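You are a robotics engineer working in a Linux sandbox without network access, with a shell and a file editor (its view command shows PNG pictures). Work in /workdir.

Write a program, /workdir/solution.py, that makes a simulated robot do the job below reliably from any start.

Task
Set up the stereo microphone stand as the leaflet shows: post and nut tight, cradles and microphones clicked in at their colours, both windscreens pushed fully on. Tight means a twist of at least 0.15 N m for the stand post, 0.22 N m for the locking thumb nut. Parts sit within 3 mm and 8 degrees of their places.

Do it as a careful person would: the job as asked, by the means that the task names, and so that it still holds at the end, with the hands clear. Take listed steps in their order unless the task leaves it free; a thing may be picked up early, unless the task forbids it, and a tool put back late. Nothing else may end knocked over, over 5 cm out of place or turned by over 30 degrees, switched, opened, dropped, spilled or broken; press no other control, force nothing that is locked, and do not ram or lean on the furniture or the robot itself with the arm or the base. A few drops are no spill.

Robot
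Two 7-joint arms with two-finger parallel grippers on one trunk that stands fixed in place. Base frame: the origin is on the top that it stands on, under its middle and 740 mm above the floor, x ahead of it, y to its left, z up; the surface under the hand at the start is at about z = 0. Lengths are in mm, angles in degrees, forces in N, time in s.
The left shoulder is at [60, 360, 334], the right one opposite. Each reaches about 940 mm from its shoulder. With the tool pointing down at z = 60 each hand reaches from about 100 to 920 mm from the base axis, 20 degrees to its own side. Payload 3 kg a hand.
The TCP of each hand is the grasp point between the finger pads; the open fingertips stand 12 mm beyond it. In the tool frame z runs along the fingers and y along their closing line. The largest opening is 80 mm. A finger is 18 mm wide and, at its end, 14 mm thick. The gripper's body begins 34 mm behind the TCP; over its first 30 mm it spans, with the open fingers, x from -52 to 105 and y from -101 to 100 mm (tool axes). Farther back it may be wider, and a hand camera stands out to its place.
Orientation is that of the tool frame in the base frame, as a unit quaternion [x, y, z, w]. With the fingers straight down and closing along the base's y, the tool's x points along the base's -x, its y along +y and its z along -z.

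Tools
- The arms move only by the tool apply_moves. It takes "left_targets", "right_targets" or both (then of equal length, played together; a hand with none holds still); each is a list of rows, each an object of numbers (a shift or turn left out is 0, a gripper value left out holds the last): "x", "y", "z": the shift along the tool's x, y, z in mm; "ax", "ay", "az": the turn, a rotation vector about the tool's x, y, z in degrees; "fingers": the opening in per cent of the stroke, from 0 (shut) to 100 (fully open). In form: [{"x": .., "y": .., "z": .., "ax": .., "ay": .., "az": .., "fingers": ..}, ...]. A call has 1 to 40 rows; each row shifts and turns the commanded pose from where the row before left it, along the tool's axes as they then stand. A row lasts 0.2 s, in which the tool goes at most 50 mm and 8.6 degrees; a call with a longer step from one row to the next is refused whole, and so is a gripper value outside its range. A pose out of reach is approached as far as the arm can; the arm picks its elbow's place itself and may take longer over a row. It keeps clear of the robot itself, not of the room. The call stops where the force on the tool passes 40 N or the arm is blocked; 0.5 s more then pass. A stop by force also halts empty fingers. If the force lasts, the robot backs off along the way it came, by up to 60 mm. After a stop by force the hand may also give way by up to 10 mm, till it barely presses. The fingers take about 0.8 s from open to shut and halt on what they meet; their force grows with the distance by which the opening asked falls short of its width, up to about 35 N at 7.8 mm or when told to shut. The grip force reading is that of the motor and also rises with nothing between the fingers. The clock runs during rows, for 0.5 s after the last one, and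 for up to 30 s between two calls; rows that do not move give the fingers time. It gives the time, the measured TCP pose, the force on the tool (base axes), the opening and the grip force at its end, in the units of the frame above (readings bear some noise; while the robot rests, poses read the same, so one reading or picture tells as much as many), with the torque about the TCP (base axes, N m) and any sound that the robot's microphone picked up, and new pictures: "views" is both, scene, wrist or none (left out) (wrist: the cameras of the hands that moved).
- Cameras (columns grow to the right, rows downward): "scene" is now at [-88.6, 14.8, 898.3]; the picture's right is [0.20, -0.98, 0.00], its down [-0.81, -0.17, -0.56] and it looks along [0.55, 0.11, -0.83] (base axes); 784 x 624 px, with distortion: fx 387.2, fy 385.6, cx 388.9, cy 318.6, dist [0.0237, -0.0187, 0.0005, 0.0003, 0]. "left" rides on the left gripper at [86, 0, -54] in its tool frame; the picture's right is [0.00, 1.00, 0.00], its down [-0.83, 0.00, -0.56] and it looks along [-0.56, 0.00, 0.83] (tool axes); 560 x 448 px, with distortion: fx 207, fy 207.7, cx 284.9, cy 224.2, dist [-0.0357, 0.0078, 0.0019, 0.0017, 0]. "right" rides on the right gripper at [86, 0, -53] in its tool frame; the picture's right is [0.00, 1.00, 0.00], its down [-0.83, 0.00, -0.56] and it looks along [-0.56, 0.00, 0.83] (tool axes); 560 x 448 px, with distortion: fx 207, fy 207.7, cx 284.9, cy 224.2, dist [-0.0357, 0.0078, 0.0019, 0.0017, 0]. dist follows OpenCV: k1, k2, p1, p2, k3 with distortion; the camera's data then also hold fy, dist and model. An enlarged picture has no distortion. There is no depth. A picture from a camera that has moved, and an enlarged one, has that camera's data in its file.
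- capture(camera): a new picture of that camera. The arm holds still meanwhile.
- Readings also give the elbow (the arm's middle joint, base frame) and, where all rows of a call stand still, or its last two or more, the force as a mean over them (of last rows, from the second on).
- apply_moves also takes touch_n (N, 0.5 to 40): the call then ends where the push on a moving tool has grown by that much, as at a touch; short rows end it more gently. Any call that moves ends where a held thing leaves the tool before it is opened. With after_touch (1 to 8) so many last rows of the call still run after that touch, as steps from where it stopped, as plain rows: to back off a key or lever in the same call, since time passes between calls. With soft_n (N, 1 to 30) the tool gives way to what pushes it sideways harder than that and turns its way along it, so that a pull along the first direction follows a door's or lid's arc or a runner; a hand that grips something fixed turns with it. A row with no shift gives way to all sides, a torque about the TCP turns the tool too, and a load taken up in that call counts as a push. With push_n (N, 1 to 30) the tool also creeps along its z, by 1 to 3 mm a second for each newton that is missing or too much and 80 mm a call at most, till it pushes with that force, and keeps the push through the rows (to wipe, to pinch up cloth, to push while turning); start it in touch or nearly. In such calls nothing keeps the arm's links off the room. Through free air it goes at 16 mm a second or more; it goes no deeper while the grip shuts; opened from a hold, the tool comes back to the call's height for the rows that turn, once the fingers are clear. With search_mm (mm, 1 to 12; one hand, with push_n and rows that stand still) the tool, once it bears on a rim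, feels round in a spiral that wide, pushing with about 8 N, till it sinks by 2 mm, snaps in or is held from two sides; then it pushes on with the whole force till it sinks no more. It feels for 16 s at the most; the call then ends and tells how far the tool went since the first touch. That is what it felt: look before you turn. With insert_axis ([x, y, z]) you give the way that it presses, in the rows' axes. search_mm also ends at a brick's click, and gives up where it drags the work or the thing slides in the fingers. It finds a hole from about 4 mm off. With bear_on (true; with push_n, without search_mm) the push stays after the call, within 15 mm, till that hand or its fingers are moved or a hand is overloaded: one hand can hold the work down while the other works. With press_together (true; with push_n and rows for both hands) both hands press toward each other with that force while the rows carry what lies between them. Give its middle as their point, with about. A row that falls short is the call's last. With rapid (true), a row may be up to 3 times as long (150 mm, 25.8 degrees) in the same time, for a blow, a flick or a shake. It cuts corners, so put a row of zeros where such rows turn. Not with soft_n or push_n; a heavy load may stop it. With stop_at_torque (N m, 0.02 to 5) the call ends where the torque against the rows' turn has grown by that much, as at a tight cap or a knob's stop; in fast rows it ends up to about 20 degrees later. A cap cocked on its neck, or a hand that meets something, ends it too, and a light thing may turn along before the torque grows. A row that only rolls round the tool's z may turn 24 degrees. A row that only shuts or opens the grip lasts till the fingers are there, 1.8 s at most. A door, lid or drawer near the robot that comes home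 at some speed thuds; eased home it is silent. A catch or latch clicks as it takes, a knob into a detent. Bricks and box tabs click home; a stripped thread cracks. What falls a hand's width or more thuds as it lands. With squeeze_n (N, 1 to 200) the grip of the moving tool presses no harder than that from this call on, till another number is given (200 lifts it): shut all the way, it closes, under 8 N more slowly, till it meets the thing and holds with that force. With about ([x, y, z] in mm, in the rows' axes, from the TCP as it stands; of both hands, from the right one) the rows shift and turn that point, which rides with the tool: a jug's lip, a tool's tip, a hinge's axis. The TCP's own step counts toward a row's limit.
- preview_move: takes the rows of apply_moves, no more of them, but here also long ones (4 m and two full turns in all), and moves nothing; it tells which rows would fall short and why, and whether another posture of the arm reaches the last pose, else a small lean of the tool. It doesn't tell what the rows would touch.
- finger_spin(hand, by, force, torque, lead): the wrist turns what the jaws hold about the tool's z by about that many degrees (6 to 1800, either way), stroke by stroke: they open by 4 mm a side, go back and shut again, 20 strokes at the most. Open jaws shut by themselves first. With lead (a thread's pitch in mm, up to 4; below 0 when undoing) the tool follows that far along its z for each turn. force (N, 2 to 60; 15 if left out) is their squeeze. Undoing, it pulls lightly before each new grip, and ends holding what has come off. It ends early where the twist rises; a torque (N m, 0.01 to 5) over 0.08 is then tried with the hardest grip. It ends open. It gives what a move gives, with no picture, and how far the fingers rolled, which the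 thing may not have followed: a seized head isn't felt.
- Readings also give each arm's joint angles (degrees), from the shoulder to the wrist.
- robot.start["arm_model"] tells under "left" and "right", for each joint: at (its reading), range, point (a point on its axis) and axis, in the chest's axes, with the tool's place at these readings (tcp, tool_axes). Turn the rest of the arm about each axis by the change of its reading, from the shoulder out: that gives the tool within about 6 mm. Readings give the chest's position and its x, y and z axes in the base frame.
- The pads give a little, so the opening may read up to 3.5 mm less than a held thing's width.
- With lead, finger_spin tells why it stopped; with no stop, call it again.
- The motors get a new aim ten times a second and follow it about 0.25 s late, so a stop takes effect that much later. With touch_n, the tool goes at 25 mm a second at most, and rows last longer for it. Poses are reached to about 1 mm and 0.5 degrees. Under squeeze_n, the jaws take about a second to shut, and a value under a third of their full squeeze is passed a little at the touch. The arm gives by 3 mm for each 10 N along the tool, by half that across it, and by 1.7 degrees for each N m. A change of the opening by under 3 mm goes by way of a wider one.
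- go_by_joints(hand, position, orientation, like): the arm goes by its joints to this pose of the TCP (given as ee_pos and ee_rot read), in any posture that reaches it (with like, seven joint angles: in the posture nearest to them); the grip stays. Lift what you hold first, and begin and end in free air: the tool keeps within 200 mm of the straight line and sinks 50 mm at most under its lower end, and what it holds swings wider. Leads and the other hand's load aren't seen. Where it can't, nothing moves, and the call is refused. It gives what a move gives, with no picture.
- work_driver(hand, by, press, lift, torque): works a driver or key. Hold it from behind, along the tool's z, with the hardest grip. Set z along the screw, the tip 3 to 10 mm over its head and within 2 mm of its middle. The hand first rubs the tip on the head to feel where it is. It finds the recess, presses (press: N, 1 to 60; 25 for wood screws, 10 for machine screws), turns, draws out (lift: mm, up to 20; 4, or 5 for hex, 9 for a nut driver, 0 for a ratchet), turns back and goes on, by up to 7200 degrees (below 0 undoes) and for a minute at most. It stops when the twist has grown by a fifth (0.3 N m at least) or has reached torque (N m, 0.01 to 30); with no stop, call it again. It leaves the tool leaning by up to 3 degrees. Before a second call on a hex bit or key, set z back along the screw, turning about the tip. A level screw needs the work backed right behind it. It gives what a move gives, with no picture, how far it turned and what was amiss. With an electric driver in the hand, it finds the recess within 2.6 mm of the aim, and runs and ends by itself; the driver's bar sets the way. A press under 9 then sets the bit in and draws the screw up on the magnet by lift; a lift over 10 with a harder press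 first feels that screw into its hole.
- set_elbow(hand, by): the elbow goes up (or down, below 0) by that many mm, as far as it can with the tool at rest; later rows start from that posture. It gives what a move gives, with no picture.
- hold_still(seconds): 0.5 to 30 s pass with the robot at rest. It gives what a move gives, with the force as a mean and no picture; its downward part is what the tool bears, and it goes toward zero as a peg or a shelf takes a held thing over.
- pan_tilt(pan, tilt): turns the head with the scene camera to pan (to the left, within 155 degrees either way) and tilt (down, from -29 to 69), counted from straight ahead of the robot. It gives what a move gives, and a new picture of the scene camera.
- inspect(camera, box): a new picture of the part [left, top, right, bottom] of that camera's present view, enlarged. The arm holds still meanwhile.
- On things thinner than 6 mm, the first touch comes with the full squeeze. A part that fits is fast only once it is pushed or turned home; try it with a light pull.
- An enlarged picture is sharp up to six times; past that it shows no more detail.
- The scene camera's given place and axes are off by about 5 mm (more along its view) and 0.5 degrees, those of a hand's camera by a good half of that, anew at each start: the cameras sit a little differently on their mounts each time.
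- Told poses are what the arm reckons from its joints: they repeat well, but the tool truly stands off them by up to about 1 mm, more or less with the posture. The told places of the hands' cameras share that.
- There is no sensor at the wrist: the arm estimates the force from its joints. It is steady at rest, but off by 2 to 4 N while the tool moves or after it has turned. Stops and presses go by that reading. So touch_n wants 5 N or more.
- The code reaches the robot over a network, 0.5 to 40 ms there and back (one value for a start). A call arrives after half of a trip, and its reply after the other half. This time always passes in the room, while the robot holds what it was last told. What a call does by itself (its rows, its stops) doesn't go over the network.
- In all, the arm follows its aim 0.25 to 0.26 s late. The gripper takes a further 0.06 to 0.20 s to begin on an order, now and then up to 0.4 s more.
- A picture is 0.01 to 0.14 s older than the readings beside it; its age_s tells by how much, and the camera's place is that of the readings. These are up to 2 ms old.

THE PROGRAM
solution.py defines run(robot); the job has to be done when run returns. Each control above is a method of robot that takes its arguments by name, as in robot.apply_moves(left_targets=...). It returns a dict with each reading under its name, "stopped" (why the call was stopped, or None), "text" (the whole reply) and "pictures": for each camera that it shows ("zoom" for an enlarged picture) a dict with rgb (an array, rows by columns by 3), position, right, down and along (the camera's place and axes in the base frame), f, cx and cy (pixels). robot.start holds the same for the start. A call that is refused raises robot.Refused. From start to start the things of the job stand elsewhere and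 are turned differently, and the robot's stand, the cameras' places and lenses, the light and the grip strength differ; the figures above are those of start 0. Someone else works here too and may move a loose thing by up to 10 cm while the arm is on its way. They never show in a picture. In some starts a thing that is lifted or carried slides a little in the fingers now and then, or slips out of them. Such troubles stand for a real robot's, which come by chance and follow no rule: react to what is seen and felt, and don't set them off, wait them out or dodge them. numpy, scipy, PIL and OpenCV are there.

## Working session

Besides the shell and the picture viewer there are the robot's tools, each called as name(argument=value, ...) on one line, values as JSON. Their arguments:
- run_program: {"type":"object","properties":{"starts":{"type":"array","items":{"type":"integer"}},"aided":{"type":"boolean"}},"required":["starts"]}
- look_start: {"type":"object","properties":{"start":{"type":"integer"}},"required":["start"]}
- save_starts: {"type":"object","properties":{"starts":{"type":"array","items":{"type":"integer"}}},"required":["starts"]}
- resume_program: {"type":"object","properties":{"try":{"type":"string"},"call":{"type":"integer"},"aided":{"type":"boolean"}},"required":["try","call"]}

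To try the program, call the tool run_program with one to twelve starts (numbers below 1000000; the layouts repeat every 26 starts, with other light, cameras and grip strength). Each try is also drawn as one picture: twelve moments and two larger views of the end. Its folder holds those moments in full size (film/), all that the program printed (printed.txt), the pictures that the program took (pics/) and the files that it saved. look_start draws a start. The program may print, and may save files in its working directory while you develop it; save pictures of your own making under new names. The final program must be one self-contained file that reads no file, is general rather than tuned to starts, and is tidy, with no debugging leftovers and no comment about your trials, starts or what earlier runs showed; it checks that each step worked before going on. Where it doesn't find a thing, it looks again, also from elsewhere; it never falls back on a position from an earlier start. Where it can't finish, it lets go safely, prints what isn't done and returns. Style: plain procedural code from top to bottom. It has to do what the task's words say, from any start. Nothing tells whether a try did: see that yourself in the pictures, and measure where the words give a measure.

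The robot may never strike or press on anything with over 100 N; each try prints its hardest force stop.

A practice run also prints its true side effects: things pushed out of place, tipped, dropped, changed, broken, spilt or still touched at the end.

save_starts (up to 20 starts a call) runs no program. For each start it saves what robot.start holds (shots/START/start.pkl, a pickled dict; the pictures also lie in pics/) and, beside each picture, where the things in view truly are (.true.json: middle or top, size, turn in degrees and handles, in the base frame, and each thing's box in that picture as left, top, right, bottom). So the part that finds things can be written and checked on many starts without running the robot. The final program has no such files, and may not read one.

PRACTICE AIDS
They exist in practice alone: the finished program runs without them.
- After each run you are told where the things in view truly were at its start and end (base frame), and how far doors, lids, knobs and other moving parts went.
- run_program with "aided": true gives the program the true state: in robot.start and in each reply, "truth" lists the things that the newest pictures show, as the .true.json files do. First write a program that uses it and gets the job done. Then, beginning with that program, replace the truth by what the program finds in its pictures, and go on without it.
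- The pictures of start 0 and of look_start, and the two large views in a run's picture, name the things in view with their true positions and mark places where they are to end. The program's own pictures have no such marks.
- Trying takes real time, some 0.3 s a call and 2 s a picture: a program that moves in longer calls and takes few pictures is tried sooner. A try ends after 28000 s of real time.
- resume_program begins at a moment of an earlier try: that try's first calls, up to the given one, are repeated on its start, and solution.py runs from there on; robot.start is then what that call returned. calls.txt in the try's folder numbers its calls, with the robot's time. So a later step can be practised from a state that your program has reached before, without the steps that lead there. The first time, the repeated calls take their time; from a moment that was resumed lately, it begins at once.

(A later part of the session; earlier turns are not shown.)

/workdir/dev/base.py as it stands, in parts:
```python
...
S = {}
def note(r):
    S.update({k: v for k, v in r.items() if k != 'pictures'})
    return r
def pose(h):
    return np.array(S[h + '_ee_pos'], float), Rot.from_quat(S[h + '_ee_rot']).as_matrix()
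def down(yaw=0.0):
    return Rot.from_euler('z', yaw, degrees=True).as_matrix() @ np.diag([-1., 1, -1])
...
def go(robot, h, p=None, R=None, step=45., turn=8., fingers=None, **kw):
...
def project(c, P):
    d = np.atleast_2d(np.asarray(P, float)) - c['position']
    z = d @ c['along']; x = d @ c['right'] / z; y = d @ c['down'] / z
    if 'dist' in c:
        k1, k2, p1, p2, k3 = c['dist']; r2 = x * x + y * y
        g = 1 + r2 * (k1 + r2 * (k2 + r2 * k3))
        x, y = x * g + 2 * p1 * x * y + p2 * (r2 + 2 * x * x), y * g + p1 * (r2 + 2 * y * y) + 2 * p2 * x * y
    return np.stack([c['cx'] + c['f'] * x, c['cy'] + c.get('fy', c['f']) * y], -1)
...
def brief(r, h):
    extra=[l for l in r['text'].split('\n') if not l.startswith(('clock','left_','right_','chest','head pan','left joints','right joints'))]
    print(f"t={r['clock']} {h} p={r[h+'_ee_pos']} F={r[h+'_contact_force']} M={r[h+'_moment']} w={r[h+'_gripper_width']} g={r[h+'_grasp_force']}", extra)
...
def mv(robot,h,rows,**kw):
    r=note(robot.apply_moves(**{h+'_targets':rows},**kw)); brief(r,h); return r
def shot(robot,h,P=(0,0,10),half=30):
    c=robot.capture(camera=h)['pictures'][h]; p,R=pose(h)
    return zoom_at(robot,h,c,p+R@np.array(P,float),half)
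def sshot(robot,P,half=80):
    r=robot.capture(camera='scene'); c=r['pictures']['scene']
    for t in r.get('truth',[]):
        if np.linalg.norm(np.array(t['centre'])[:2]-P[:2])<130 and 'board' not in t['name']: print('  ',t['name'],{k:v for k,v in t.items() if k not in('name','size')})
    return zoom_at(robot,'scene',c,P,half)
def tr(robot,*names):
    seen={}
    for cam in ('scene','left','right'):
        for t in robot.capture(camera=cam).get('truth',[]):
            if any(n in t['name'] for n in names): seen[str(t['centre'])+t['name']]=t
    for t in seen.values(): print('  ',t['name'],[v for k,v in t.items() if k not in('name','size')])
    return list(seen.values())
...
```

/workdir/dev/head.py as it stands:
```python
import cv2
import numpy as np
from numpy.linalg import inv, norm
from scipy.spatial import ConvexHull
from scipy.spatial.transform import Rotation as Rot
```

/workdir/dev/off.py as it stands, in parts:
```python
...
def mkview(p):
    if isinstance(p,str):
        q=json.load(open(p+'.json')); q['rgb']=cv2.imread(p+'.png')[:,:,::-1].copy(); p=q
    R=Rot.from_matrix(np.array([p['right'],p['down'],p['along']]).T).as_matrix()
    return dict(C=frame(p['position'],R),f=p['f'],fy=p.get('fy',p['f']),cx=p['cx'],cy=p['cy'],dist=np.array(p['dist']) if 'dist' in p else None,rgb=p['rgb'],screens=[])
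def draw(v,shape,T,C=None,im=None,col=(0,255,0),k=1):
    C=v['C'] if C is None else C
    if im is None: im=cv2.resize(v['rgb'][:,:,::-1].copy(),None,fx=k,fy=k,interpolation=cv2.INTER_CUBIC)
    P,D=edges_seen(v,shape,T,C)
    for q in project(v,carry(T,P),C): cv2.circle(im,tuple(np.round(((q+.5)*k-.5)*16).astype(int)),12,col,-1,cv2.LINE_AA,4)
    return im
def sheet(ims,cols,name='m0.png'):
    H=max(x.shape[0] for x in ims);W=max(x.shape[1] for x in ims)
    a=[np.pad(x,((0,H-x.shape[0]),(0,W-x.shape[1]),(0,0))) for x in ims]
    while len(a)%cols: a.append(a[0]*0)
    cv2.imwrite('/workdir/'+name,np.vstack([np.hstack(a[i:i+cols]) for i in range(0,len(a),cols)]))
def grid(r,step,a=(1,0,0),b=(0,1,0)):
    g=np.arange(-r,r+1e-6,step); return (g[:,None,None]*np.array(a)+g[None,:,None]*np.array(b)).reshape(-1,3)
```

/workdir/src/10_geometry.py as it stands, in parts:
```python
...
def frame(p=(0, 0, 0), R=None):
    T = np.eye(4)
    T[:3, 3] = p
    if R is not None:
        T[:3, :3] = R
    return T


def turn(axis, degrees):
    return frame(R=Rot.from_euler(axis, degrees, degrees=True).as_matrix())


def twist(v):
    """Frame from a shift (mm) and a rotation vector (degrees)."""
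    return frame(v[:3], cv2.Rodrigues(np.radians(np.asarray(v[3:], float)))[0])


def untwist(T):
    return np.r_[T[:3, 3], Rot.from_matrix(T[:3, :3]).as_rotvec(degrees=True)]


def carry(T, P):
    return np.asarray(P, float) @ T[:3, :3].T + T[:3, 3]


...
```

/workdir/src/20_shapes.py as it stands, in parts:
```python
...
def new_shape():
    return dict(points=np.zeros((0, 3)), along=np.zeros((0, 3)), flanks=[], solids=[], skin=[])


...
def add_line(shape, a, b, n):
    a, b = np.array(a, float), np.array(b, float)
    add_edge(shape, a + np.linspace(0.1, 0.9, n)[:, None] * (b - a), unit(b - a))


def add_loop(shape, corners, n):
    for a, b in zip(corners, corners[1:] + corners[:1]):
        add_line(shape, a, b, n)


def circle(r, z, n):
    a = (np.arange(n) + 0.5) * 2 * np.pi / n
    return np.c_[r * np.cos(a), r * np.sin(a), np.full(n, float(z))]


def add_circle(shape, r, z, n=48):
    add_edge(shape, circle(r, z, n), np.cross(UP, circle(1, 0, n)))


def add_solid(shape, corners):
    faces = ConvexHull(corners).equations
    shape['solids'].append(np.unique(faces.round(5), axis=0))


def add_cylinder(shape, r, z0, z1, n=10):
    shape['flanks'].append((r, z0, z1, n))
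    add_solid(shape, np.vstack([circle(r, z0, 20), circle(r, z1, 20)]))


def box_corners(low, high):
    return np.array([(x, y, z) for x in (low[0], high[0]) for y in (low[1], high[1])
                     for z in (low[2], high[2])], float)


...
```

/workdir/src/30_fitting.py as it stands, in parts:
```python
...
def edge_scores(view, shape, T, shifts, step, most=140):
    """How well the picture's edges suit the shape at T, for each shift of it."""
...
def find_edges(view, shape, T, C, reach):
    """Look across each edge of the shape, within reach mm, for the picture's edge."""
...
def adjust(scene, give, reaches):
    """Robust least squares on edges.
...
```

```bash
cd /workdir && ls runs/010_start0/pics/*zoom.png runs/011_start0/pics/*zoom.png | tr '\n' ' ' | sed 's/runs\///g;s/_start0\/pics//g'; cat > dev/dims.py <<'E'
exec(open('dev/off.py').read())
CAL={'r':twist([0.69,1.39,-9.5,0.06,0.07,-0.11]),'l':twist([-1.08,-1.38,-3.31,-0.21,-0.12,-0.15])}
def V(run,n,h):
    v=mkview(f'runs/{run:03d}_start0/pics/{n:03d}_zoom'); v['C']=v['C']@CAL[h]; return v
def allpts(shape,eye):
    P=[shape['points']]
    for r,z0,z1,n in shape['flanks']:
        for side in (-1,1):
            a=np.arctan2(eye[1],eye[0])+side*np.arccos(min(1,r/norm(eye[:2])))
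            P.append(np.c_[np.full(n,r*np.cos(a)),np.full(n,r*np.sin(a)),z0+np.linspace(.1,.9,n)*(z1-z0)])
    return np.vstack(P)
def dims(build,k0,items,give=(1,1,.3,0.01,0.01,1),reaches=(1.5,1.5,1,1,.7,.5,.4,.3,.3),gk=2):
    from scipy.optimize import least_squares
    nk=len(k0); x=np.r_[k0,np.zeros(6*len(items))].astype(float); x0=x.copy()
    G=np.r_[[gk]*nk,np.tile(give,len(items))]
    for reach in reaches:
        s=build(*x[:nk]); M=[]
        for i,(v,T) in enumerate(items):
            T=T@twist(x[nk+6*i:nk+6*i+6]); m=find_edges(v,s,T,v['C'],reach); eye=carry(inv(T),v['C'][:3,3])
            A=allpts(s,eye); m['i']=norm(m['P'][:,None]-A,axis=2).argmin(1); m['eye']=eye; M.append(m)
        def res(x):
            s=build(*x[:nk])
            return np.concatenate([((project(v,carry(T@twist(x[nk+6*i:nk+6*i+6]),allpts(s,m['eye'])[m['i']]))-m['at'])*m['n']).sum(1)/m['scale']*m['weight'] for i,((v,T),m) in enumerate(zip(items,M))]+[(x-x0)/G*.1])
        x=least_squares(res,x,loss='cauchy',f_scale=reach*.3,max_nfev=6,diff_step=None).x
    print(build.__name__,x[:nk],'\n',x[nk:].reshape(-1,6))
    return [cv2.rotate(draw(v,build(*x[:nk]),T@twist(x[nk+6*i:nk+6*i+6])),cv2.ROTATE_180) for i,(v,T) in enumerate(items)]
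def foot(rt,rs,zs,rb,zb,zl,zb0):
    s=new_shape(); add_circle(s,rt,42); add_solid(s,np.vstack([circle(rt,42,20),circle(rt,38,20)]))
    add_circle(s,rs,zs); add_cylinder(s,rs,zl,zs); add_circle(s,rs,zl); add_circle(s,rb,zb); add_cylinder(s,rb,zb0,zb); add_circle(s,rb,zb0); return s
def post(rt,rs,zs,rb,zb):
    s=new_shape(); add_circle(s,rt,114); add_solid(s,np.vstack([circle(rt,114,20),circle(rt,100,20)]))
    add_circle(s,rs,zs); add_cylinder(s,rs,zb,zs); add_circle(s,rb,zb); add_cylinder(s,rb,0,zb,40); return s
def nut(r,rh,z0):
    s=new_shape(); add_circle(s,r,16);add_circle(s,rh,16); add_circle(s,r,z0); add_cylinder(s,r,z0,16); return s
def ring(r,rh,z0):
    s=new_shape(); add_circle(s,r,9);add_circle(s,rh,9); add_circle(s,r,z0); add_cylinder(s,r,z0,9); return s
def boxe(s,lo,hi,n=6):
    c=box_corners(lo,hi); add_solid(s,c)
    for i in range(8):
        for b in (1,2,4):
            if not i&b: add_line(s,c[i],c[i|b],n)
def cradle(w,l,zp,zf,sw,sl,ti,fi,h):
    s=new_shape(); boxe(s,(-sw,-sl,0),(sw,sl,zp)); add_solid(s,box_corners((-w,-l,zp),(w,l,zf)))
    add_loop(s,[(-w,-l,zp),(w,-l,zp),(w,l,zp),(-w,l,zp)],8)
    for a in (-1,1):
        add_solid(s,box_corners((a*ti,-l,zf),(a*w,l,h))); add_line(s,(a*w,-l,h),(a*w,l,h),10); add_line(s,(a*ti,-l,h),(a*ti,l,h),10)
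        add_line(s,(-fi,a*l,zf),(fi,a*l,zf),6)
        for b in (-1,1): add_line(s,(a*w,b*l,zp),(a*w,b*l,h),10)
    return s
def bar(w,t,pw,ph,b0,b1,rh,px):
    s=new_shape(); boxe(s,(-100,-w,0),(100,w,t),40); add_circle(s,rh,t)
    for a in (-1,1):
        boxe(s,(a*px-pw,-pw,t),(a*px+pw,pw,ph))
        for b in (b0,b1): add_line(s,(a*b,-w,t),(a*b,w,t),10)
    return s
def mic(r,b0,b1,h0,h1):
    s=new_shape(); add_cylinder(s,r,-60,h1,40)
    for z in (-60,b0,b1,h0,h1): add_circle(s,r,z)
    return s
def screen(r,rc,rb,zb,ze,re):
    s=new_shape(); add_cylinder(s,r,0,38,20); add_circle(s,r,0); add_circle(s,rc,0); add_circle(s,re,ze); return s
if __name__=='__main__':
    I=[]
    I+=dims(foot,[4,4.75,40,13,30,31,23],[(V(7,14,'l'),frame((526.4,69.8,8.3)))])
    I+=dims(post,[4,4.75,112,11.5,90],[(V(7,27,'r'),frame((393,-90,14)))])
    I+=dims(nut,[16,5.2,4],[(V(7,11,'l'),frame((587.5,387,8.4)))])
    I+=dims(cradle,[13.5,16,15,22,10,10,12,5,38],[(V(7,n,'l'),frame((489.5,374,8.4))@turn('z',-38)) for n in (3,6,8)])
    I+=dims(bar,[14,9,5,20,40,56,5.5,75],[(V(7,n,'l'),frame((397.5,300,20.4))@turn('z',90)) for n in (20,23)])
    I+=dims(mic,[10,-52,-30,44,64],[(V(7,33,'r'),frame((538,-214,31))@turn('y',90))],(.3,1,1,1,.01,.01))
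    I+=dims(screen,[18,12.5,10,3,44,16.5],[(V(7,30,'r'),frame((390,-217,32))@turn('y',90)),(V(12,308,'r'),frame((607,141,177.6))@turn('z',-2.4)@turn('y',90))],(.3,1,1,1,.01,.01))
    I+=dims(ring,[16,5.2,0],[(V(5,8,'l'),frame((386.5,-8,8.4)))])
    sheet([cv2.resize(i,None,fx=.85,fy=.85,interpolation=cv2.INTER_AREA) for i in I],4)
E
time python3 dev/dims.py
```

```text
010/068_zoom.png 010/091_zoom.png 010/108_zoom.png 010/128_zoom.png 010/145_zoom.png 010/158_zoom.png 010/165_zoom.png 011/184_zoom.png 011/213_zoom.png 011/231_zoom.png 011/252_zoom.png 011/272_zoom.png 011/294_zoom.png foot [ 4.02  4.96 41.27 12.99 29.88 30.6  23.94] 
 [[-0.39  0.28 -0.04 -0.   -0.   -0.  ]]
post [  3.98   4.99 111.74  11.88  89.62] 
 [[0.39 0.52 0.06 0.   0.01 0.  ]]
nut [16.04  5.29  4.91] 
 [[-0.27 -0.5  -0.03 -0.   -0.   -0.  ]]
cradle [13.57 15.93 14.25 22.02 10.9  10.88 12.02  5.   37.83] 
 [[-0.54 -0.4   0.33  0.    0.   -0.3 ]
 [ 0.16 -0.16 -0.08 -0.   -0.   -0.36]
 [-0.05 -0.21 -0.06  0.   -0.   -0.44]]
bar [13.79  7.83  4.83 19.92 39.7  55.95  5.68 75.  ] 
 [[-0.12 -0.37 -0.    0.   -0.   -0.14]
 [-0.14 -0.52  1.91 -0.   -0.   -0.07]]
mic [  9.96 -52.1  -30.2   45.51  63.93] 
 [[-0.01 -0.11 -0.01 -0.11  0.   -0.  ]]
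screen [18.03 12.34 10.    3.   43.77 16.88] 
 [[-0.01 -0.09  0.43 -0.31 -0.    0.  ]
 [-1.02 -0.77  0.4  -0.56 -0.    0.  ]]
ring [16.    5.4   0.34] 
 [[ 0.38  0.13 -0.01 -0.   -0.   -0.  ]]
real	0m7.073s
user	0m6.850s
sys	0m0.220s
```

View /workdir/m0.png

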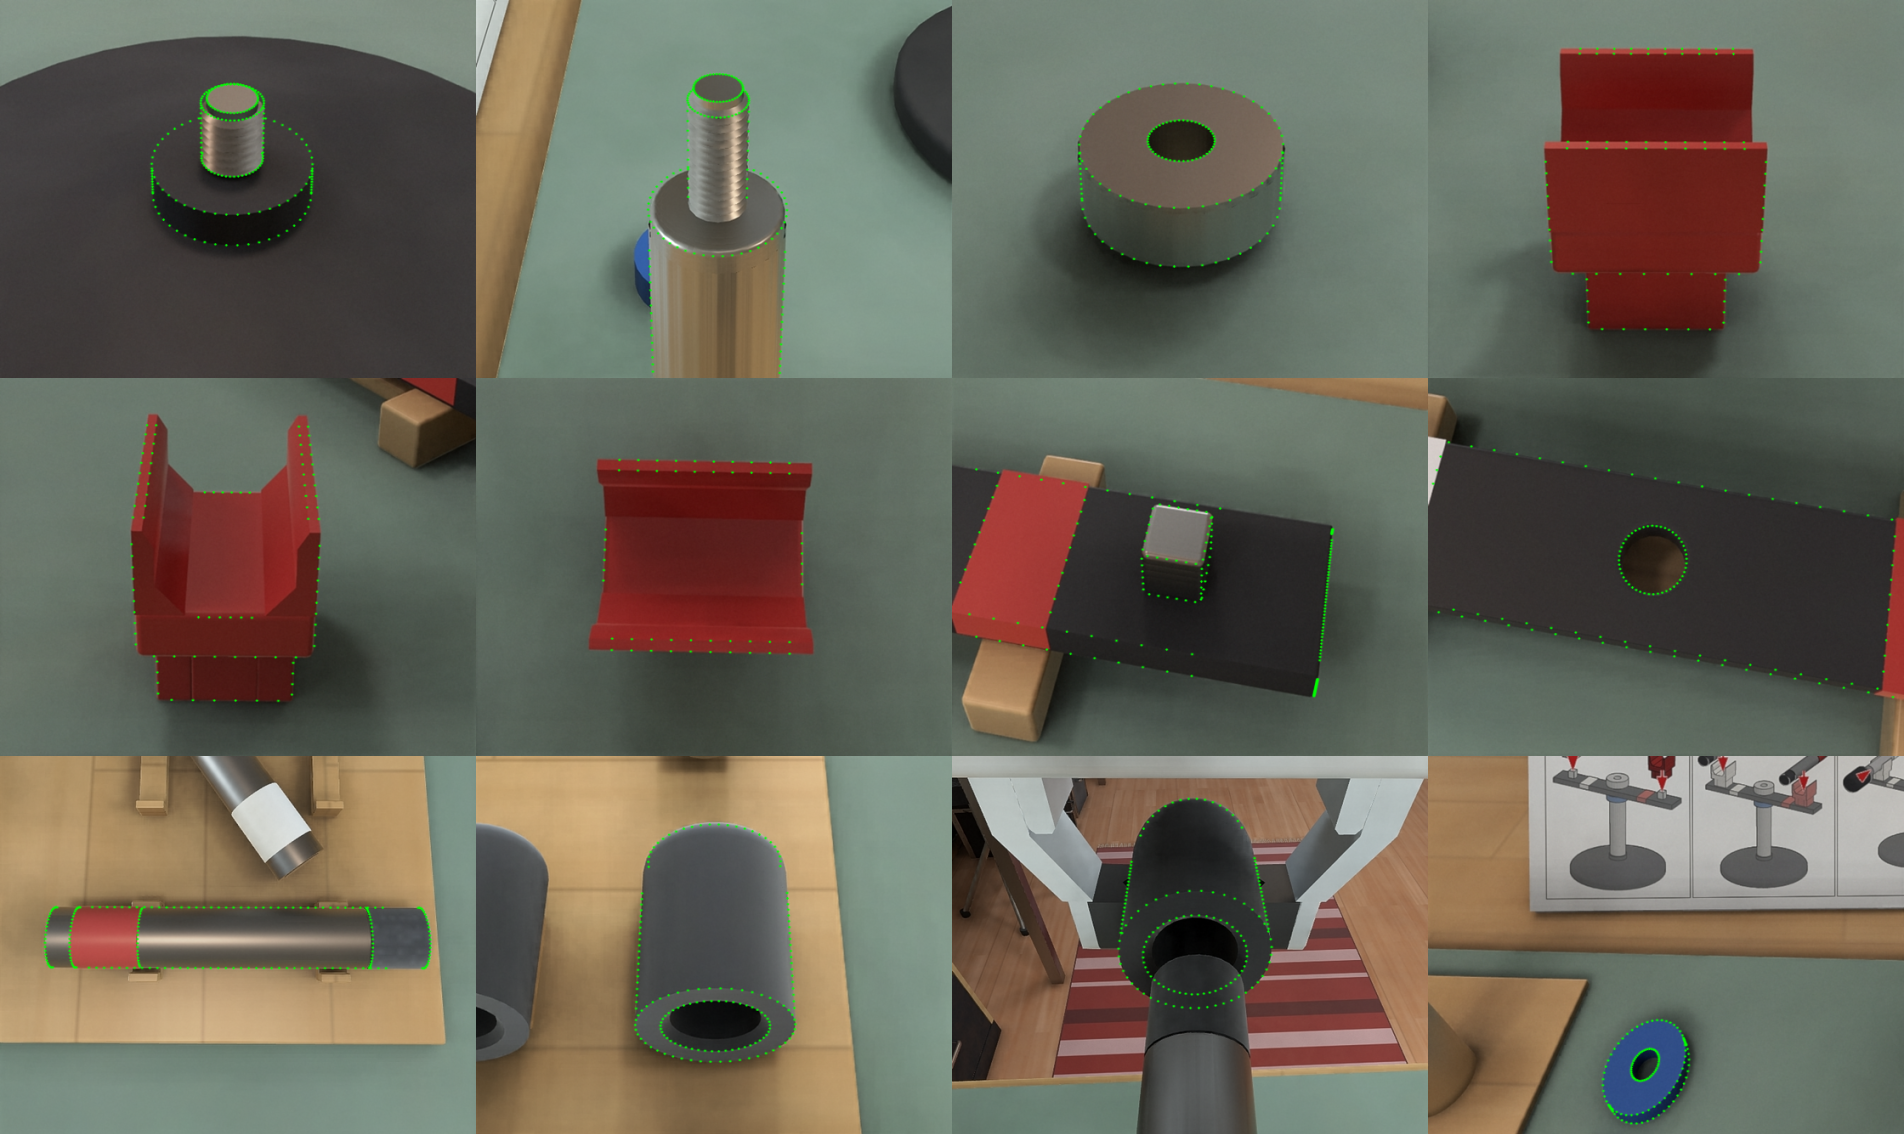

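```bash
cd /workdir && cat > dev/fing.py <<'E'
exec(open('dev/off.py').read())
from scipy.optimize import least_squares
K=pickle.load(open('dev/cal_out.pkl','rb'))
def ray(v,C,u):
    return C[:3,:3]@np.array([(u[0]-v['cx'])/v['f'],(u[1]-v['cy'])/v['fy'],1])
cams=[]
for st in (0,14,21):
    P,D=pickle.load(open(f'runs/008_start{st}/cal.pkl','rb'))
    for h in ('right','left'):
        M=twist(np.mean([untwist(inv(frame(*d[2]))@mkview(d[4])['C']) for d in D if d[0]==h and d[1]=='stud'],0))
        vs=[(mkview(d[3]),40) for d in D if d[0]==h and d[1]=='finger']
        if st==0 and h=='right': vs.append((mkview('runs/007_start0/pics/040_zoom'),0))
        cams.append((M@twist(K[st,h][3:9]),vs)); print(st,h,untwist(M),cams[-1][0][:3,3], vs[0][0]['f'],D[0][4]['f'])
C,vs=cams[0]; v=vs[0][0]
for n,u,x in (('A',(183,163),-9),('B',(275,162),-9),('C',(337,287),9),('D',(230,288),9),('E',(350,286),9),('F',(290,400),9),('G',(415,285),9),('H',(347,400),9),('s0',(277,158),-9),('s1',(433,0),-10.3),('n0',(337,282),9),('n1',(560,105),10.3),('o0',(432,285),9),('o1',(560,190),10)):
    r=ray(v,C,(559-u[0],444-u[1])); print(n,C[:3,3]+r*(x-C[0,3])/r[0],end=' ')
print()
def fingers(k,half):
    hx,zt,yb,ye,yg,yi,a0,a1,b0,b1,c0,c1=k
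    s=new_shape()
    for g in (-1,1):
        L=lambda a,b,n:add_line(s,(a[0],g*(half+a[1]),a[2]),(b[0],g*(half+b[1]),b[2]),n)
        L((-hx,0.5,zt),(-hx,7.5,zt),10); L((hx,0.5,zt),(hx,7.5,zt),10)
        L((-hx,yb,zt),(hx,yb,zt),16); L((hx,ye,-8),(hx,ye,8),16); L((hx,yg,-8),(hx,yg,8),16)
        L((-hx,yi,zt),(-4.5,yi,zt),6)
        L((-9,a0,-10),(-10.2,a1,-20),14); L((9,b0,-10),(10.2,b1,-20),14); L((9,c0,-10),(10.2,c1,-20),14)
    return s
k0=np.array([8.8,-9,8.3,9.1,13.8,0,9,17,9,16,15.5,22.5])
x=np.r_[k0,np.zeros(36)]; x0=x.copy(); G=np.r_[[2]*5,.1,[2]*6,np.tile([1,1,2,.1,.1,.1],6)]; I4=np.eye(4)
for reach in (1.5,1.5,1.5,1,1,.7,.5,.3,.2,.2):
    s=[[find_edges(v,fingers(x[:12],hf),I4,C@twist(x[12+6*i:18+6*i]),reach) for v,hf in [(dict(v,C=C),hf) for v,hf in vs]] for i,(C,vs) in enumerate(cams)]
    for (C,vs),ms in zip(cams,s):
        for (v,hf),m in zip(vs,ms): m['i']=norm(m['P'][:,None]-fingers(x[:12],hf)['points'],axis=2).argmin(1)
    def res(x):
        return np.concatenate([((project(v,fingers(x[:12],hf)['points'][m['i']],C@twist(x[12+6*i:18+6*i]))-m['at'])*m['n']).sum(1)/m['scale']*m['weight'] for i,((C,vs),ms) in enumerate(zip(cams,s)) for (v,hf),m in zip(vs,ms)]+[(x-x0)/G*.1])
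    r=least_squares(res,x,loss='cauchy',f_scale=reach*.3,max_nfev=5); x=r.x
print(x[:12],np.median(abs(r.fun))); print(x[12:].reshape(6,6))
sheet([cv2.resize(cv2.rotate(draw(v,fingers(x[:12],hf),I4,C@twist(x[12+6*i:18+6*i])),cv2.ROTATE_180),None,fx=.7,fy=.7,interpolation=cv2.INTER_AREA) for i,(C,vs) in enumerate(cams) for v,hf in vs if i in (0,4)],5)
E
time python3 dev/fing.py
cat > dev/leaf.py <<'E'
exec(open('dev/off.py').read())
from scipy.optimize import least_squares
v=mkview('runs/005_start0/pics/005_left'); v['C']=v['C']@twist([-1.08,-1.38,-3.31,-0.21,-0.12,-0.15])
s=mkview('shots/0/pics/000_scene')
# corners: top(-y), top(+y), bottom(-y), bottom(+y)
ul=[(137,106),(444,110),(136,328),(441,324)]; us=[(190+360/1.2,200+265/1.2),(190+70/1.2,200+218/1.2),(190+338/1.2,200+240/1.2),(190+110/1.2,200+205/1.2)]
for a,b in zip(ul,us):
    r=least_squares(lambda P:np.r_[project(v,P)-(559-a[0],447-a[1]),project(s,P)-b],[250,100,100]); print(r.x,r.fun)
E
python3 dev/leaf.py
```

```text
0 right [ 85.61   0.   -53.39 -26.79 -26.85  87.12] [ 89.81   0.7  -62.03] 1183.2 207.0
0 left [ 86.1   -0.15 -53.38 -26.82 -26.83  87.13] [ 89.1   -1.23 -55.34] 1183.2 207.0
14 right [ 86.17  -0.01 -54.32 -26.8  -26.8   87.1 ] [ 88.14  -0.55 -55.87] 1183.2 207.0
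14 left [ 86.17   0.1  -53.64 -26.77 -26.83  87.11] [ 86.01   2.06 -49.06] 1187.6 207.0
21 right [ 86.36  -0.01 -54.49 -26.78 -26.75  86.95] [ 86.29   2.85 -47.32] 1196.8 207.0
21 left [ 86.22  -0.18 -53.46 -26.81 -26.82  86.94] [ 85.27   0.53 -52.94] 1195.7 207.0
A [ -9.   -40.74  -5.87] B [ -9.   -48.63  -5.97] C [  9.   -48.44  -6.21] D [  9.   -40.2   -6.11] E [  9.   -49.41  -6.3 ] F [  9.   -49.3    4.68] G [  9.   -54.39  -6.39] H [  9.   -54.14   4.67] s0 [ -9.   -48.66  -6.32] s1 [-10.3  -56.37 -18.29] n0 [  9.   -48.25  -6.65] n1 [ 10.3  -56.37 -20.85] o0 [  9.  -55.7  -6.4] o1 [ 10.   -60.17 -14.72] 
[ 8.86 -7.89  6.43  8.11 12.85  0.15  9.3  15.38  9.47 14.88 16.95 22.43] 0.01303783763462397
[[ 0.58  1.05  3.    0.36 -0.16  0.04]
 [ 0.49  1.48  2.64  0.08 -0.07  0.04]
 [-1.02  0.95  2.28  0.01  0.35 -0.31]
 [ 0.55  1.01  1.81  0.07  0.01  0.55]
 [-2.22  1.12  1.81  0.01  1.18 -0.  ]
 [ 0.36  1.34  1.24 -0.02 -0.02  0.01]]
[ 162.1  -106.91  264.44] [-0.71 -0.07  0.94 -0.48]
[144.56 317.39 265.31] [-0.15  0.04  0.15  0.2 ]
[ 309.7  -110.12   -0.84] [-0.3  -0.01  0.55 -0.24]
[278.99 354.19 -22.09] [-5.68  1.04  7.88  8.33]
real	0m11.175s
user	0m13.319s
sys	0m0.325s
```

View /workdir/m0.png

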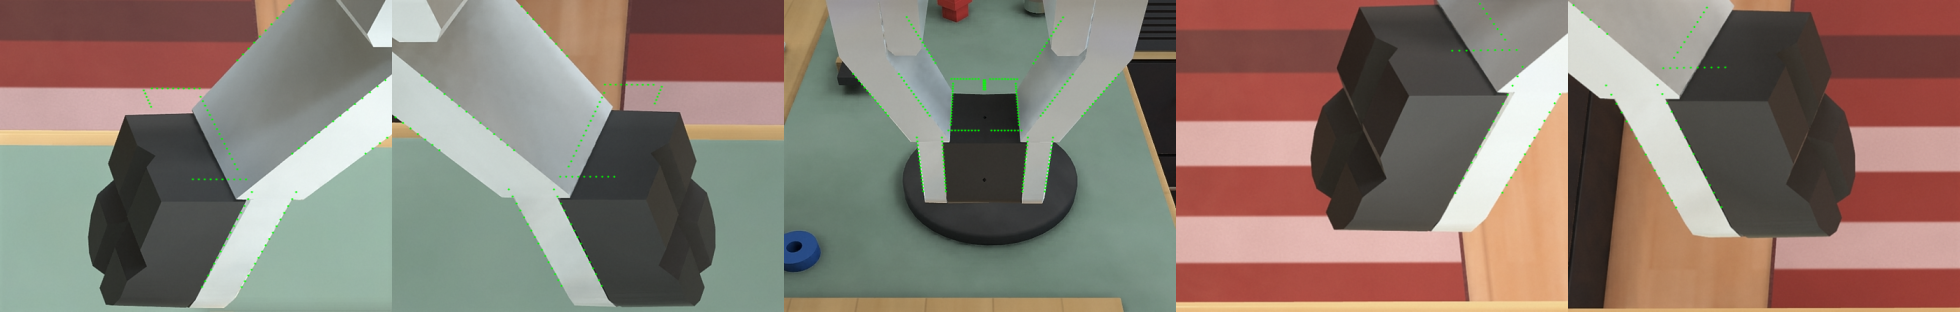

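```bash
cd /workdir && sed -i 's/^k0=.*/k0=np.array([8.8,-6.15,8.4,9.2,14.1,0.2,11,17.3,10,15.7,17.5,22.8])/; s/(hx,ye,-8),(hx,ye,8)/(hx,ye,-6),(hx,ye,8)/; s/(hx,yg,-8)/(hx,yg,-6)/' dev/fing.py && python3 - <<'E'
s=open('/workdir/dev/fing.py').read()
s=s.replace("for reach in (1.5,1.5,1.5,1,1,.7","""for i,(C,vs) in enumerate(cams):
    g=(grid(4,.5)[:,None]+np.arange(-4,5)[:,None]*UP).reshape(-1,3)
    sc=sum(edge_scores(dict(v,C=C),fingers(k0,hf),I4,-g@C[:3,:3].T,.5) for v,hf in vs); x[12+6*i:15+6*i]=g[sc.argmax()]
for reach in (.7,.7""")
open('/workdir/dev/fing.py','w').write(s)
E
python3 dev/fing.py | tail -7
```

```text
[ 8.8  -5.59  8.49  9.45 14.31 -0.08 11.33 17.87 10.56 15.94 18.31 23.41] 0.021903874226952447
[[ 0.32 -0.21  0.31  0.01 -0.02 -0.  ]
 [ 0.35  0.75  0.14  0.15 -0.05 -0.02]
 [-0.17  0.11 -0.25  0.01  0.02 -0.07]
 [-0.04  0.4  -1.03  0.02 -0.02 -0.08]
 [-0.9   0.82 -1.32  0.02  0.33 -0.21]
 [ 0.15  0.57 -1.17 -0.01  0.01 -0.14]]
```

View /workdir/m0.png

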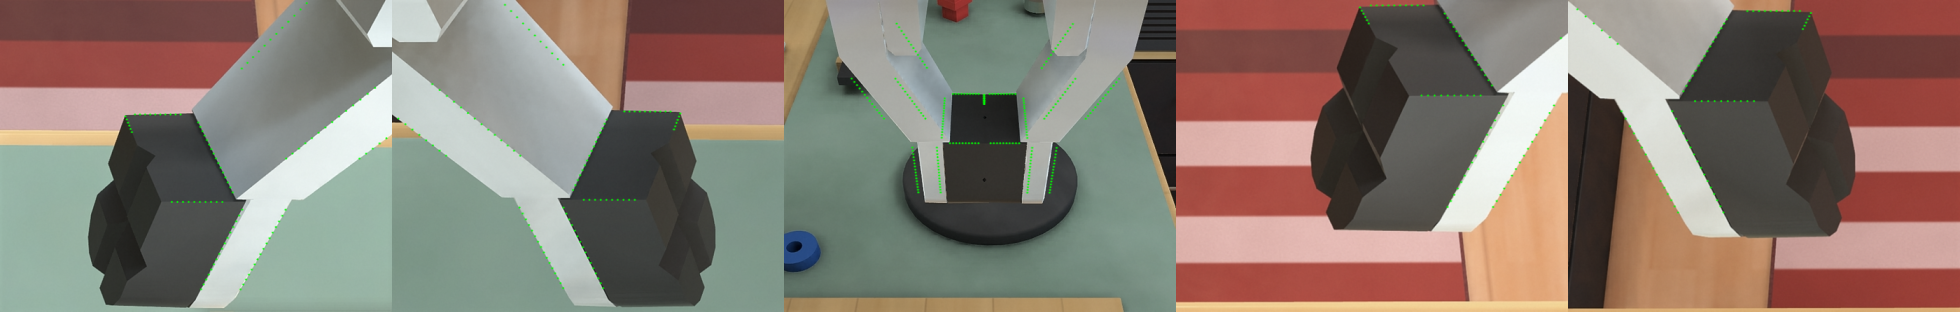

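```bash
cd /workdir && awk '$2>452 && $2<462' runs/012_start0/calls.txt | tr '\n' ';'; df -h . | tail -1; cat > dev/t1.py <<'E'
import os; os.chdir('/workdir'); __name__='x'
exec(open('dev/dims.py').read())
MIC=mic(10,-52,-30,45.5,64); SCR=screen(18,12.3,10,3,43.8,16.9)
def both(v,Tm,Ts):
    v['screens']=[]
    g=grid(3,.4,(0,1,0),(0,0,1)); Tm=frame(g[edge_scores(v,MIC,Tm,g,.4).argmax()])@Tm
    x,m=adjust(lambda x:[(v,MIC,Tm@twist(x),v['C'])],[1,2,2,2,0,0],[2,1.5,1,.7,.5,.3,.3]); Tm=Tm@twist(x); im=draw(v,MIC,Tm)
    v['screens']=[(MIC,Tm)]
    x,m2=adjust(lambda x:[(v,SCR,Ts@twist(x),v['C'])],[1,1,1,.5,1,0],[1.5,1,.7,.5,.3,.3]); Ts=Ts@twist(x); draw(v,SCR,Ts,im=im)
    print(m,m2,'mic',Tm[:3,3],Tm[:3,2],'head',carry(Tm,(0,0,64)),'screen',Ts[:3,3],Ts[:3,2])
    return Tm,Ts,im
E
cat > dev/t2.py <<'E'
exec(open('/workdir/dev/t1.py').read())
Tm,Ts,im=both(V(12,308,'r'),frame((533,144,179.5))@turn('z',-3)@turn('y',90),frame((607,141,177.6))@turn('z',-2.4)@turn('y',90))
E
python3 dev/t2.py
```

```text
272 452.8 s apply_moves;273 453.9 s hold_still;274 456.2 s apply_moves;275 457.1 s apply_moves;276 457.9 s apply_moves;277 458.6 s apply_moves;278 458.6 s capture;279 458.6 s inspect;280 458.7 s capture;281 458.7 s capture;282 458.7 s capture;283 459.9 s apply_moves;284 461.0 s apply_moves;/dev/vda        252G  1.8G   80G   3% /
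[0.99] [0.84] mic [531.89 143.64 180.26] [ 1.   -0.05  0.  ] head [595.8  140.28 180.26] screen [607.29 140.26 178.69] [ 1.   -0.04 -0.  ]
```

```bash
cd /workdir && cat dev/base.py > solution.py; cat >> solution.py <<'E'
def run(robot):
    import os
    print(os.getcwd(), os.path.exists('/workdir/dev/t1.py'), os.cpu_count())
    note(robot.start); h='right'
    p,R=pose(h); R=Rot.from_euler('z',-0.6,degrees=True).as_matrix()@R
    p=p+[0,-0.35,1.55]; n=np.array([0.9986,-0.0525,0])
    go(robot,h,p+n*4,R); go(robot,h,p,R)
    for i in range(1,30):
        q=p-n*(4+1.5*i); r=go(robot,h,q); 
        ex=[l for l in r['text'].split('\n') if 'heard' in l]
        r=note(robot.hold_still(seconds=0.5)); ex+=[l for l in r['text'].split('\n') if 'heard' in l]
        print(round(q[0]),np.round(pose(h)[0]-q,1).tolist(),r['right_contact_force'],*ex,end=';')
        if r['right_contact_force'][0]>9: break
    tr(robot,'foam','red banded','stereo','post')
E
```

```text
(no output)
```

resume_program(try="012_start0", call=279, aided=true)

```text
start 0: the program ran to its end; ended at 511 s after 63 calls; force stops 0; side effects: sp screen2 is still touched; picture: runs/013_start0/film.png
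truly, at the start (base frame, mm): microphone stand foot middle [527.0, 70.0, 30.0], turned -155.0 degrees; damping ring middle [387.0, -8.0, 14.0], turned -93.0 degrees; stereo bar middle [398.0, 300.0, 31.0], turned 90.0 degrees; foam windscreen middle [414.0, -217.0, 32.0], turned 90.0 degrees; foam windscreen middle [414.0, -157.0, 32.0], turned 90.0 degrees; stand post middle [393.0, -90.0, 71.0], turned 90.0 degrees; locking thumb nut middle [588.0, 387.0, 17.0], turned 102.0 degrees; microphone cradle middle [486.0, 442.0, 28.0], turned -60.0 degrees; white banded microphone middle [527.0, -137.0, 24.0], turned -145.0 degrees; microphone cradle middle [490.0, 374.0, 28.0], turned -38.0 degrees; red banded microphone middle [540.0, -214.0, 31.0], turned 90.0 degrees; microphone caddy middle [483.0, -150.0, 19.0], turned 90.0 degrees; bar rest middle [398.0, 300.0, 15.0], turned 90.0 degrees; microphone project board middle [503.0, 70.0, 5.0], turned 90.0 degrees; green patch plug middle [371.0, -371.0, 7.0], turned 71.0 degrees; green patch plug middle [371.0, -419.0, 7.0], turned -71.0 degrees
truly, at the end (base frame, mm): microphone stand foot middle [527.0, 70.0, 30.0], turned -155.0 degrees; damping ring middle [528.0, 70.0, 134.0], turned -10.0 degrees; stereo bar middle [528.0, 70.0, 148.0], turned 87.0 degrees; foam windscreen middle [414.0, -217.0, 32.0], turned 91.0 degrees; foam windscreen middle [584.0, 142.0, 180.0], turned 88.0 degrees; stand post middle [527.0, 70.0, 96.0], turned 90.0 degrees; locking thumb nut middle [527.0, 70.0, 154.0], turned 78.0 degrees; microphone cradle middle [486.0, 442.0, 28.0], turned -60.0 degrees; white banded microphone middle [531.0, -134.0, 24.0], turned -144.0 degrees; microphone cradle middle [532.0, 144.0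, 166.0], turned 87.0 degrees; red banded microphone middle [530.0, 145.0, 179.0], turned 87.0 degrees; microphone project board middle [503.0, 70.0, 5.0], turned 90.0 degrees; bar rest middle [398.0, 300.0, 15.0], turned 90.0 degrees; microphone caddy middle [483.0, -150.0, 19.0], turned 90.0 degrees; microphone stand leaflet middle [212.0, 103.0, 133.0], turned 92.0 degrees
/workdir/runs/013_start0 True 2
626 [-0.3, 0.3, -0.7] [1.1, 0.4, -0.1];624 [0.2, -0.0, 0.5] [0.3, 1.2, 1.2];623 [-0.2, -0.6, -0.6] [0.9, 1.0, 0.1];621 [0.1, 0.1, 0.2] [0.3, 1.2, -0.3];620 [0.2, 0.7, 0.2] [0.9, 1.5, -0.4];618 [0.3, -0.8, 0.2] [0.6, 1.0, 0.1];617 [-0.0, 0.3, -0.2] [1.4, 0.7, -0.3];615 [-0.5, 0.6, -0.2] [1.6, -0.6, -0.6];614 [0.4, -0.8, -0.3] [1.4, 0.3, -0.7];612 [0.2, 0.1, 0.4] [0.3, 0.5, -1.6];611 [-0.2, 0.6, 0.4] [1.7, -0.1, -1.1];609 [-0.1, 0.2, -0.7] [1.9, 1.0, 0.2];608 [0.2, -0.2, 0.3] [1.7, 0.9, 0.1];606 [-0.4, -0.5, 0.2] [1.1, 0.2, 0.1];605 [0.1, 0.4, 0.0] [1.3, 0.7, -0.3];603 [0.3, -0.2, -0.2] [1.8, 1.4, 0.4];602 [-0.1, 0.4, -0.5] [1.6, 0.7, 0.1];600 [0.6, -0.1, 0.4] [1.5, 1.1, 0.2];599 [-0.6, -0.5, 0.2] [1.1, 1.8, -0.5];597 [0.3, -0.2, -0.2] [1.6, 1.0, -0.1];596 [-0.3, 0.5, 0.0] [1.1, 0.6, 0.4];594 [0.1, 0.0, -0.2] [0.1, 0.7, -0.5];593 [0.1, -0.3, 0.7] [-0.1, 0.9, -1.3];591 [0.1, 0.2, -0.3] [-0.4, 0.0, -0.5];590 [-0.2, -0.4, 0.4] [0.1, 1.1, -0.2];588 [0.1, 0.4, -0.6] [0.6, 0.6, 0.0];587 [-0.5, 0.1, 0.2] [0.6, 1.2, -0.6] heard: pop;585 [0.1, -0.2, 0.2] [1.2, 1.4, -0.7];584 [0.4, 0.3, 0.2] [1.3, 1.4, -0.4];   stereo bar [[528.0, 70.0, 148.0], 87.0, 0, [138.0, 158.0]]
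   foam windscreen [[414.0, -217.0, 32.0], 91.0, 90, [12.0, 52.0]]
   foam windscreen [[584.0, 142.0, 180.0], 88.0, 90, [160.0, 200.0]]
   stand post [[527.0, 70.0, 96.0], 90.0, 0, [39.0, 153.0]]
   red banded microphone [[530.0, 145.0, 179.0], 87.0, 12, [167.0, 191.0]]
```

```bash
cd /workdir; cat dev/base.py > solution.py; cat >> solution.py <<'E'
def run(robot):
    note(robot.start); h='right'
    p,R=pose(h); R=Rot.from_euler('z',-0.6,degrees=True).as_matrix()@R
    p=p+[0,-0.35,1.55]; n=np.array([0.9986,-0.0525,0]); d=np.array([0.0525,0.9986,0])
    go(robot,h,p+n*4,R); go(robot,h,p,R)
    RL=Rot.from_euler('z',-3,degrees=True).as_matrix()@Rot.from_euler('x',-88,degrees=True).as_matrix()@down(0)
    G=np.array([531.2,143.8,179.3])-n*47+d*3
    go(robot,'left',G+d*120+[0,0,60],RL); go(robot,'left',G+d*40,RL,fingers=50); brief(go(robot,'left',G,RL,step=10),'left'); print(G,S['left_joint angles'])
    shot(robot,'left',(0,0,0),30)
    mv(robot,'left',[{'fingers':0}],squeeze_n=20); tr(robot,'red banded')
    mv(robot,h,[{'x':2}]*19); sshot(robot,[540,140,200],150)
    for i in range(12):
        r=note(robot.apply_moves(right_targets=[{'x':0.7},{},{}]))
        print(r['right_ee_pos'][0],r['right_contact_force'][0],r['left_ee_pos'][0],r['left_contact_force'][0],*[l for l in r['text'].split('\n') if 'heard' in l],end='; ')
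        if r['right_contact_force'][0]>10: break
    tr(robot,'foam','red banded','stereo','post')
    for i in range(12):
        r=note(robot.apply_moves(right_targets=[{'x':-0.7},{},{}]))
        print(r['right_ee_pos'][0],r['right_contact_force'][0],r['left_ee_pos'][0],r['left_contact_force'][0],*[l for l in r['text'].split('\n') if 'heard' in l],end='; ')
    tr(robot,'foam','red banded')
E
```

```text
(no output)
```

resume_program(try="012_start0", call=279, aided=true)

```text
start 0: the program ran to its end; ended at 500 s after 44 calls; force stops 0; side effects: sp mic red is still touched; sp screen2 is still touched; picture: runs/014_start0/film.png
truly, at the start (base frame, mm): microphone stand foot middle [527.0, 70.0, 30.0], turned -155.0 degrees; damping ring middle [387.0, -8.0, 14.0], turned -93.0 degrees; stereo bar middle [398.0, 300.0, 31.0], turned 90.0 degrees; foam windscreen middle [414.0, -217.0, 32.0], turned 90.0 degrees; foam windscreen middle [414.0, -157.0, 32.0], turned 90.0 degrees; stand post middle [393.0, -90.0, 71.0], turned 90.0 degrees; locking thumb nut middle [588.0, 387.0, 17.0], turned 102.0 degrees; microphone cradle middle [486.0, 442.0, 28.0], turned -60.0 degrees; white banded microphone middle [527.0, -137.0, 24.0], turned -145.0 degrees; microphone cradle middle [490.0, 374.0, 28.0], turned -38.0 degrees; red banded microphone middle [540.0, -214.0, 31.0], turned 90.0 degrees; microphone caddy middle [483.0, -150.0, 19.0], turned 90.0 degrees; bar rest middle [398.0, 300.0, 15.0], turned 90.0 degrees; microphone project board middle [503.0, 70.0, 5.0], turned 90.0 degrees; green patch plug middle [371.0, -371.0, 7.0], turned 71.0 degrees; green patch plug middle [371.0, -419.0, 7.0], turned -71.0 degrees
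truly, at the end (base frame, mm): microphone stand foot middle [527.0, 70.0, 30.0], turned -155.0 degrees; damping ring middle [528.0, 70.0, 134.0], turned -10.0 degrees; stereo bar middle [528.0, 70.0, 148.0], turned 87.0 degrees; foam windscreen middle [414.0, -217.0, 32.0], turned 91.0 degrees; foam windscreen middle [593.0, 141.0, 180.0], turned 88.0 degrees; stand post middle [527.0, 70.0, 96.0], turned 90.0 degrees; locking thumb nut middle [527.0, 70.0, 154.0], turned 78.0 degrees; microphone cradle middle [486.0, 442.0, 28.0], turned -60.0 degrees; white banded microphone middle [531.0, -134.0, 24.0], turned -144.0 degrees; microphone cradle middle [533.0, 145.0, 166.0], turned 87.0 degrees; red banded microphone middle [535.0, 144.0, 180.0], turned 87.0 degrees; microphone project board middle [503.0, 70.0, 5.0], turned 90.0 degrees; bar rest middle [398.0, 300.0, 15.0], turned 90.0 degrees; microphone stand leaflet middle [212.0, 103.0, 133.0], turned 92.0 degrees; microphone caddy middle [483.0, -150.0, 19.0], turned 90.0 degrees
t=466.2 left p=[483.7, 151.0, 178.9] F=[2.2, 0.2, -1.0] M=[0.22, -0.04, -0.04] w=39.6 g=0.1 []
[484.4233 149.2633 179.3   ] [-0.9, 21.1, 1.4, 138.3, 86.8, 88.4, -69.3]
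t=468.0 left p=[483.8, 151.0, 179.7] F=[2.0, 0.3, -1.7] M=[0.11, -0.12, -0.08] w=19.2 g=21.0 []
   red banded microphone [[535.0, 144.0, 180.0], 87.0, 11, [168.0, 191.0]]
t=472.4 right p=[593.7, 141.6, 179.3] F=[2.0, -0.1, -0.6] M=[-0.09, 0.02, -0.3] w=34.8 g=34.8 []
   microphone stand foot {'centre': [527.0, 70.0, 30.0], 'yaw': -155.0, 'tilt': 0, 'foot_top_z': [9.0, 51.0]}
   damping ring {'centre': [528.0, 70.0, 134.0], 'yaw': -10.0, 'tilt': 0, 'foot_top_z': [129.0, 138.0]}
   stereo bar {'centre': [528.0, 70.0, 148.0], 'yaw': 86.0, 'tilt': 0, 'foot_top_z': [138.0, 158.0]}
   foam windscreen {'centre': [593.0, 142.0, 180.0], 'yaw': 88.0, 'tilt': 90, 'foot_top_z': [160.0, 200.0]}
   stand post {'centre': [527.0, 70.0, 96.0], 'yaw': 90.0, 'tilt': 0, 'foot_top_z': [39.0, 153.0]}
   locking thumb nut {'centre': [527.0, 70.0, 154.0], 'yaw': 78.0, 'tilt': 0, 'foot_top_z': [146.0, 162.0]}
   microphone cradle {'centre': [533.0, 144.0, 166.0], 'yaw': 87.0, 'tilt': 0, 'foot_top_z': [147.0, 185.0]}
   red banded microphone {'centre': [535.0, 144.0, 180.0], 'yaw': 87.0, 'tilt': 11, 'foot_top_z': [168.0, 191.0]}
592.5 1.2 483.8 0.0; 592.6 1.2 483.8 0.4; 591.6 0.7 483.8 0.4; 590.3 0.6 483.7 -0.2; 590.3 0.5 483.7 -0.1; 589.4 1.2 483.8 -0.2; 588.8 2.7 483.6 -1.2; 588.7 3.1 483.6 -1.6; 588.6 4.7 483.4 -2.2; 588.3 6.9 483.1 -3.5; 588.2 7.5 483.0 -3.6; 587.9 9.8 482.8 -2.5;    stereo bar [[528.0, 70.0, 148.0], 87.0, 0, [138.0, 158.0]]
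   foam windscreen [[414.0, -217.0, 32.0], 91.0, 90, [12.0, 52.0]]
   foam windscreen [[588.0, 141.0, 180.0], 87.0, 90, [160.0, 200.0]]
   stand post [[527.0, 70.0, 96.0], 90.0, 0, [39.0, 153.0]]
   red banded microphone [[534.0, 144.0, 180.0], 87.0, 11, [168.0, 192.0]]
588.0 7.9 482.8 -2.5; 588.1 5.7 483.0 -1.2; 588.1 5.8 483.0 -1.1; 588.5 2.5 483.3 -0.9; 588.6 2.7 483.4 -0.7; 589.6 0.1 483.5 0.5; 589.7 0.5 483.6 0.8; 590.6 -0.4 483.6 1.1; 591.5 -0.9 483.6 1.0; 592.3 -0.5 483.6 0.6; 592.3 -0.6 483.6 0.7; 593.8 -1.0 483.6 1.8;    foam windscreen [[414.0, -217.0, 32.0], 91.0, 90, [12.0, 52.0]]
   foam windscreen [[593.0, 141.0, 180.0], 88.0, 90, [160.0, 200.0]]
   red banded microphone [[535.0, 144.0, 180.0], 87.0, 11, [168.0, 191.0]]
```

```bash
cd /workdir; cat dev/base.py > solution.py; cat >> solution.py <<'E'
def run(robot):
    import os
    G={}; cwd=os.getcwd(); exec(open('/workdir/dev/t1.py').read(),G); os.chdir(cwd)
    note(robot.start); h='right'
    p,R=pose(h); R=Rot.from_euler('z',-0.6,degrees=True).as_matrix()@R
    p=p+[0,-0.35,1.55]; n=np.array([0.9986,-0.0525,0])
    go(robot,h,p,R)
    T=[G['frame']((531.9,143.6,180.26))@G['turn']('z',-3)@G['turn']('y',90)]
    def where():
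        v=G['mkview'](robot.inspect(camera=h,box=[120,0,450,264])['pictures']['zoom']); v['C']=v['C']@G['CAL']['r']
        x,m=G['adjust'](lambda x:[(v,G['MIC'],T[0]@G['twist'](x),v['C'])],[.1,2,3,2,0,0],[3,2,1,.7,.5,.3,.3])
        return np.round(x[1:4],2).tolist()
    def m(rows):
        r=note(robot.apply_moves(right_targets=rows+[{},{},{}]))
        return [r['right_ee_pos'][1:],r['right_contact_force'],*[l for l in r['text'].split('\n') if 'heard' in l]]
    print(where())
    for o in ({},{'y':.7},{'y':-.7},{'z':.7},{'z':-.7},{'ay':1.5},{'ay':-1.5},{'az':1.5},{'az':-1.5},{'y':1.4},{'y':-1.4},{'z':1.4},{'z':-1.4}):
        a=np.radians([o.get('ay',0),o.get('az',0)]); d={'x':2,'y':-2*a[1],'z':2*a[0]}
        A=m([o]+[d]*20); w=where()
        B=m([{k:-v for k,v in r.items()} for r in [d]*20+[o]]); print(o,*A,w,'|',*B[2:],where())
        if len(A)>2 or len(B)>2: break
E
```

```text
(no output)
```

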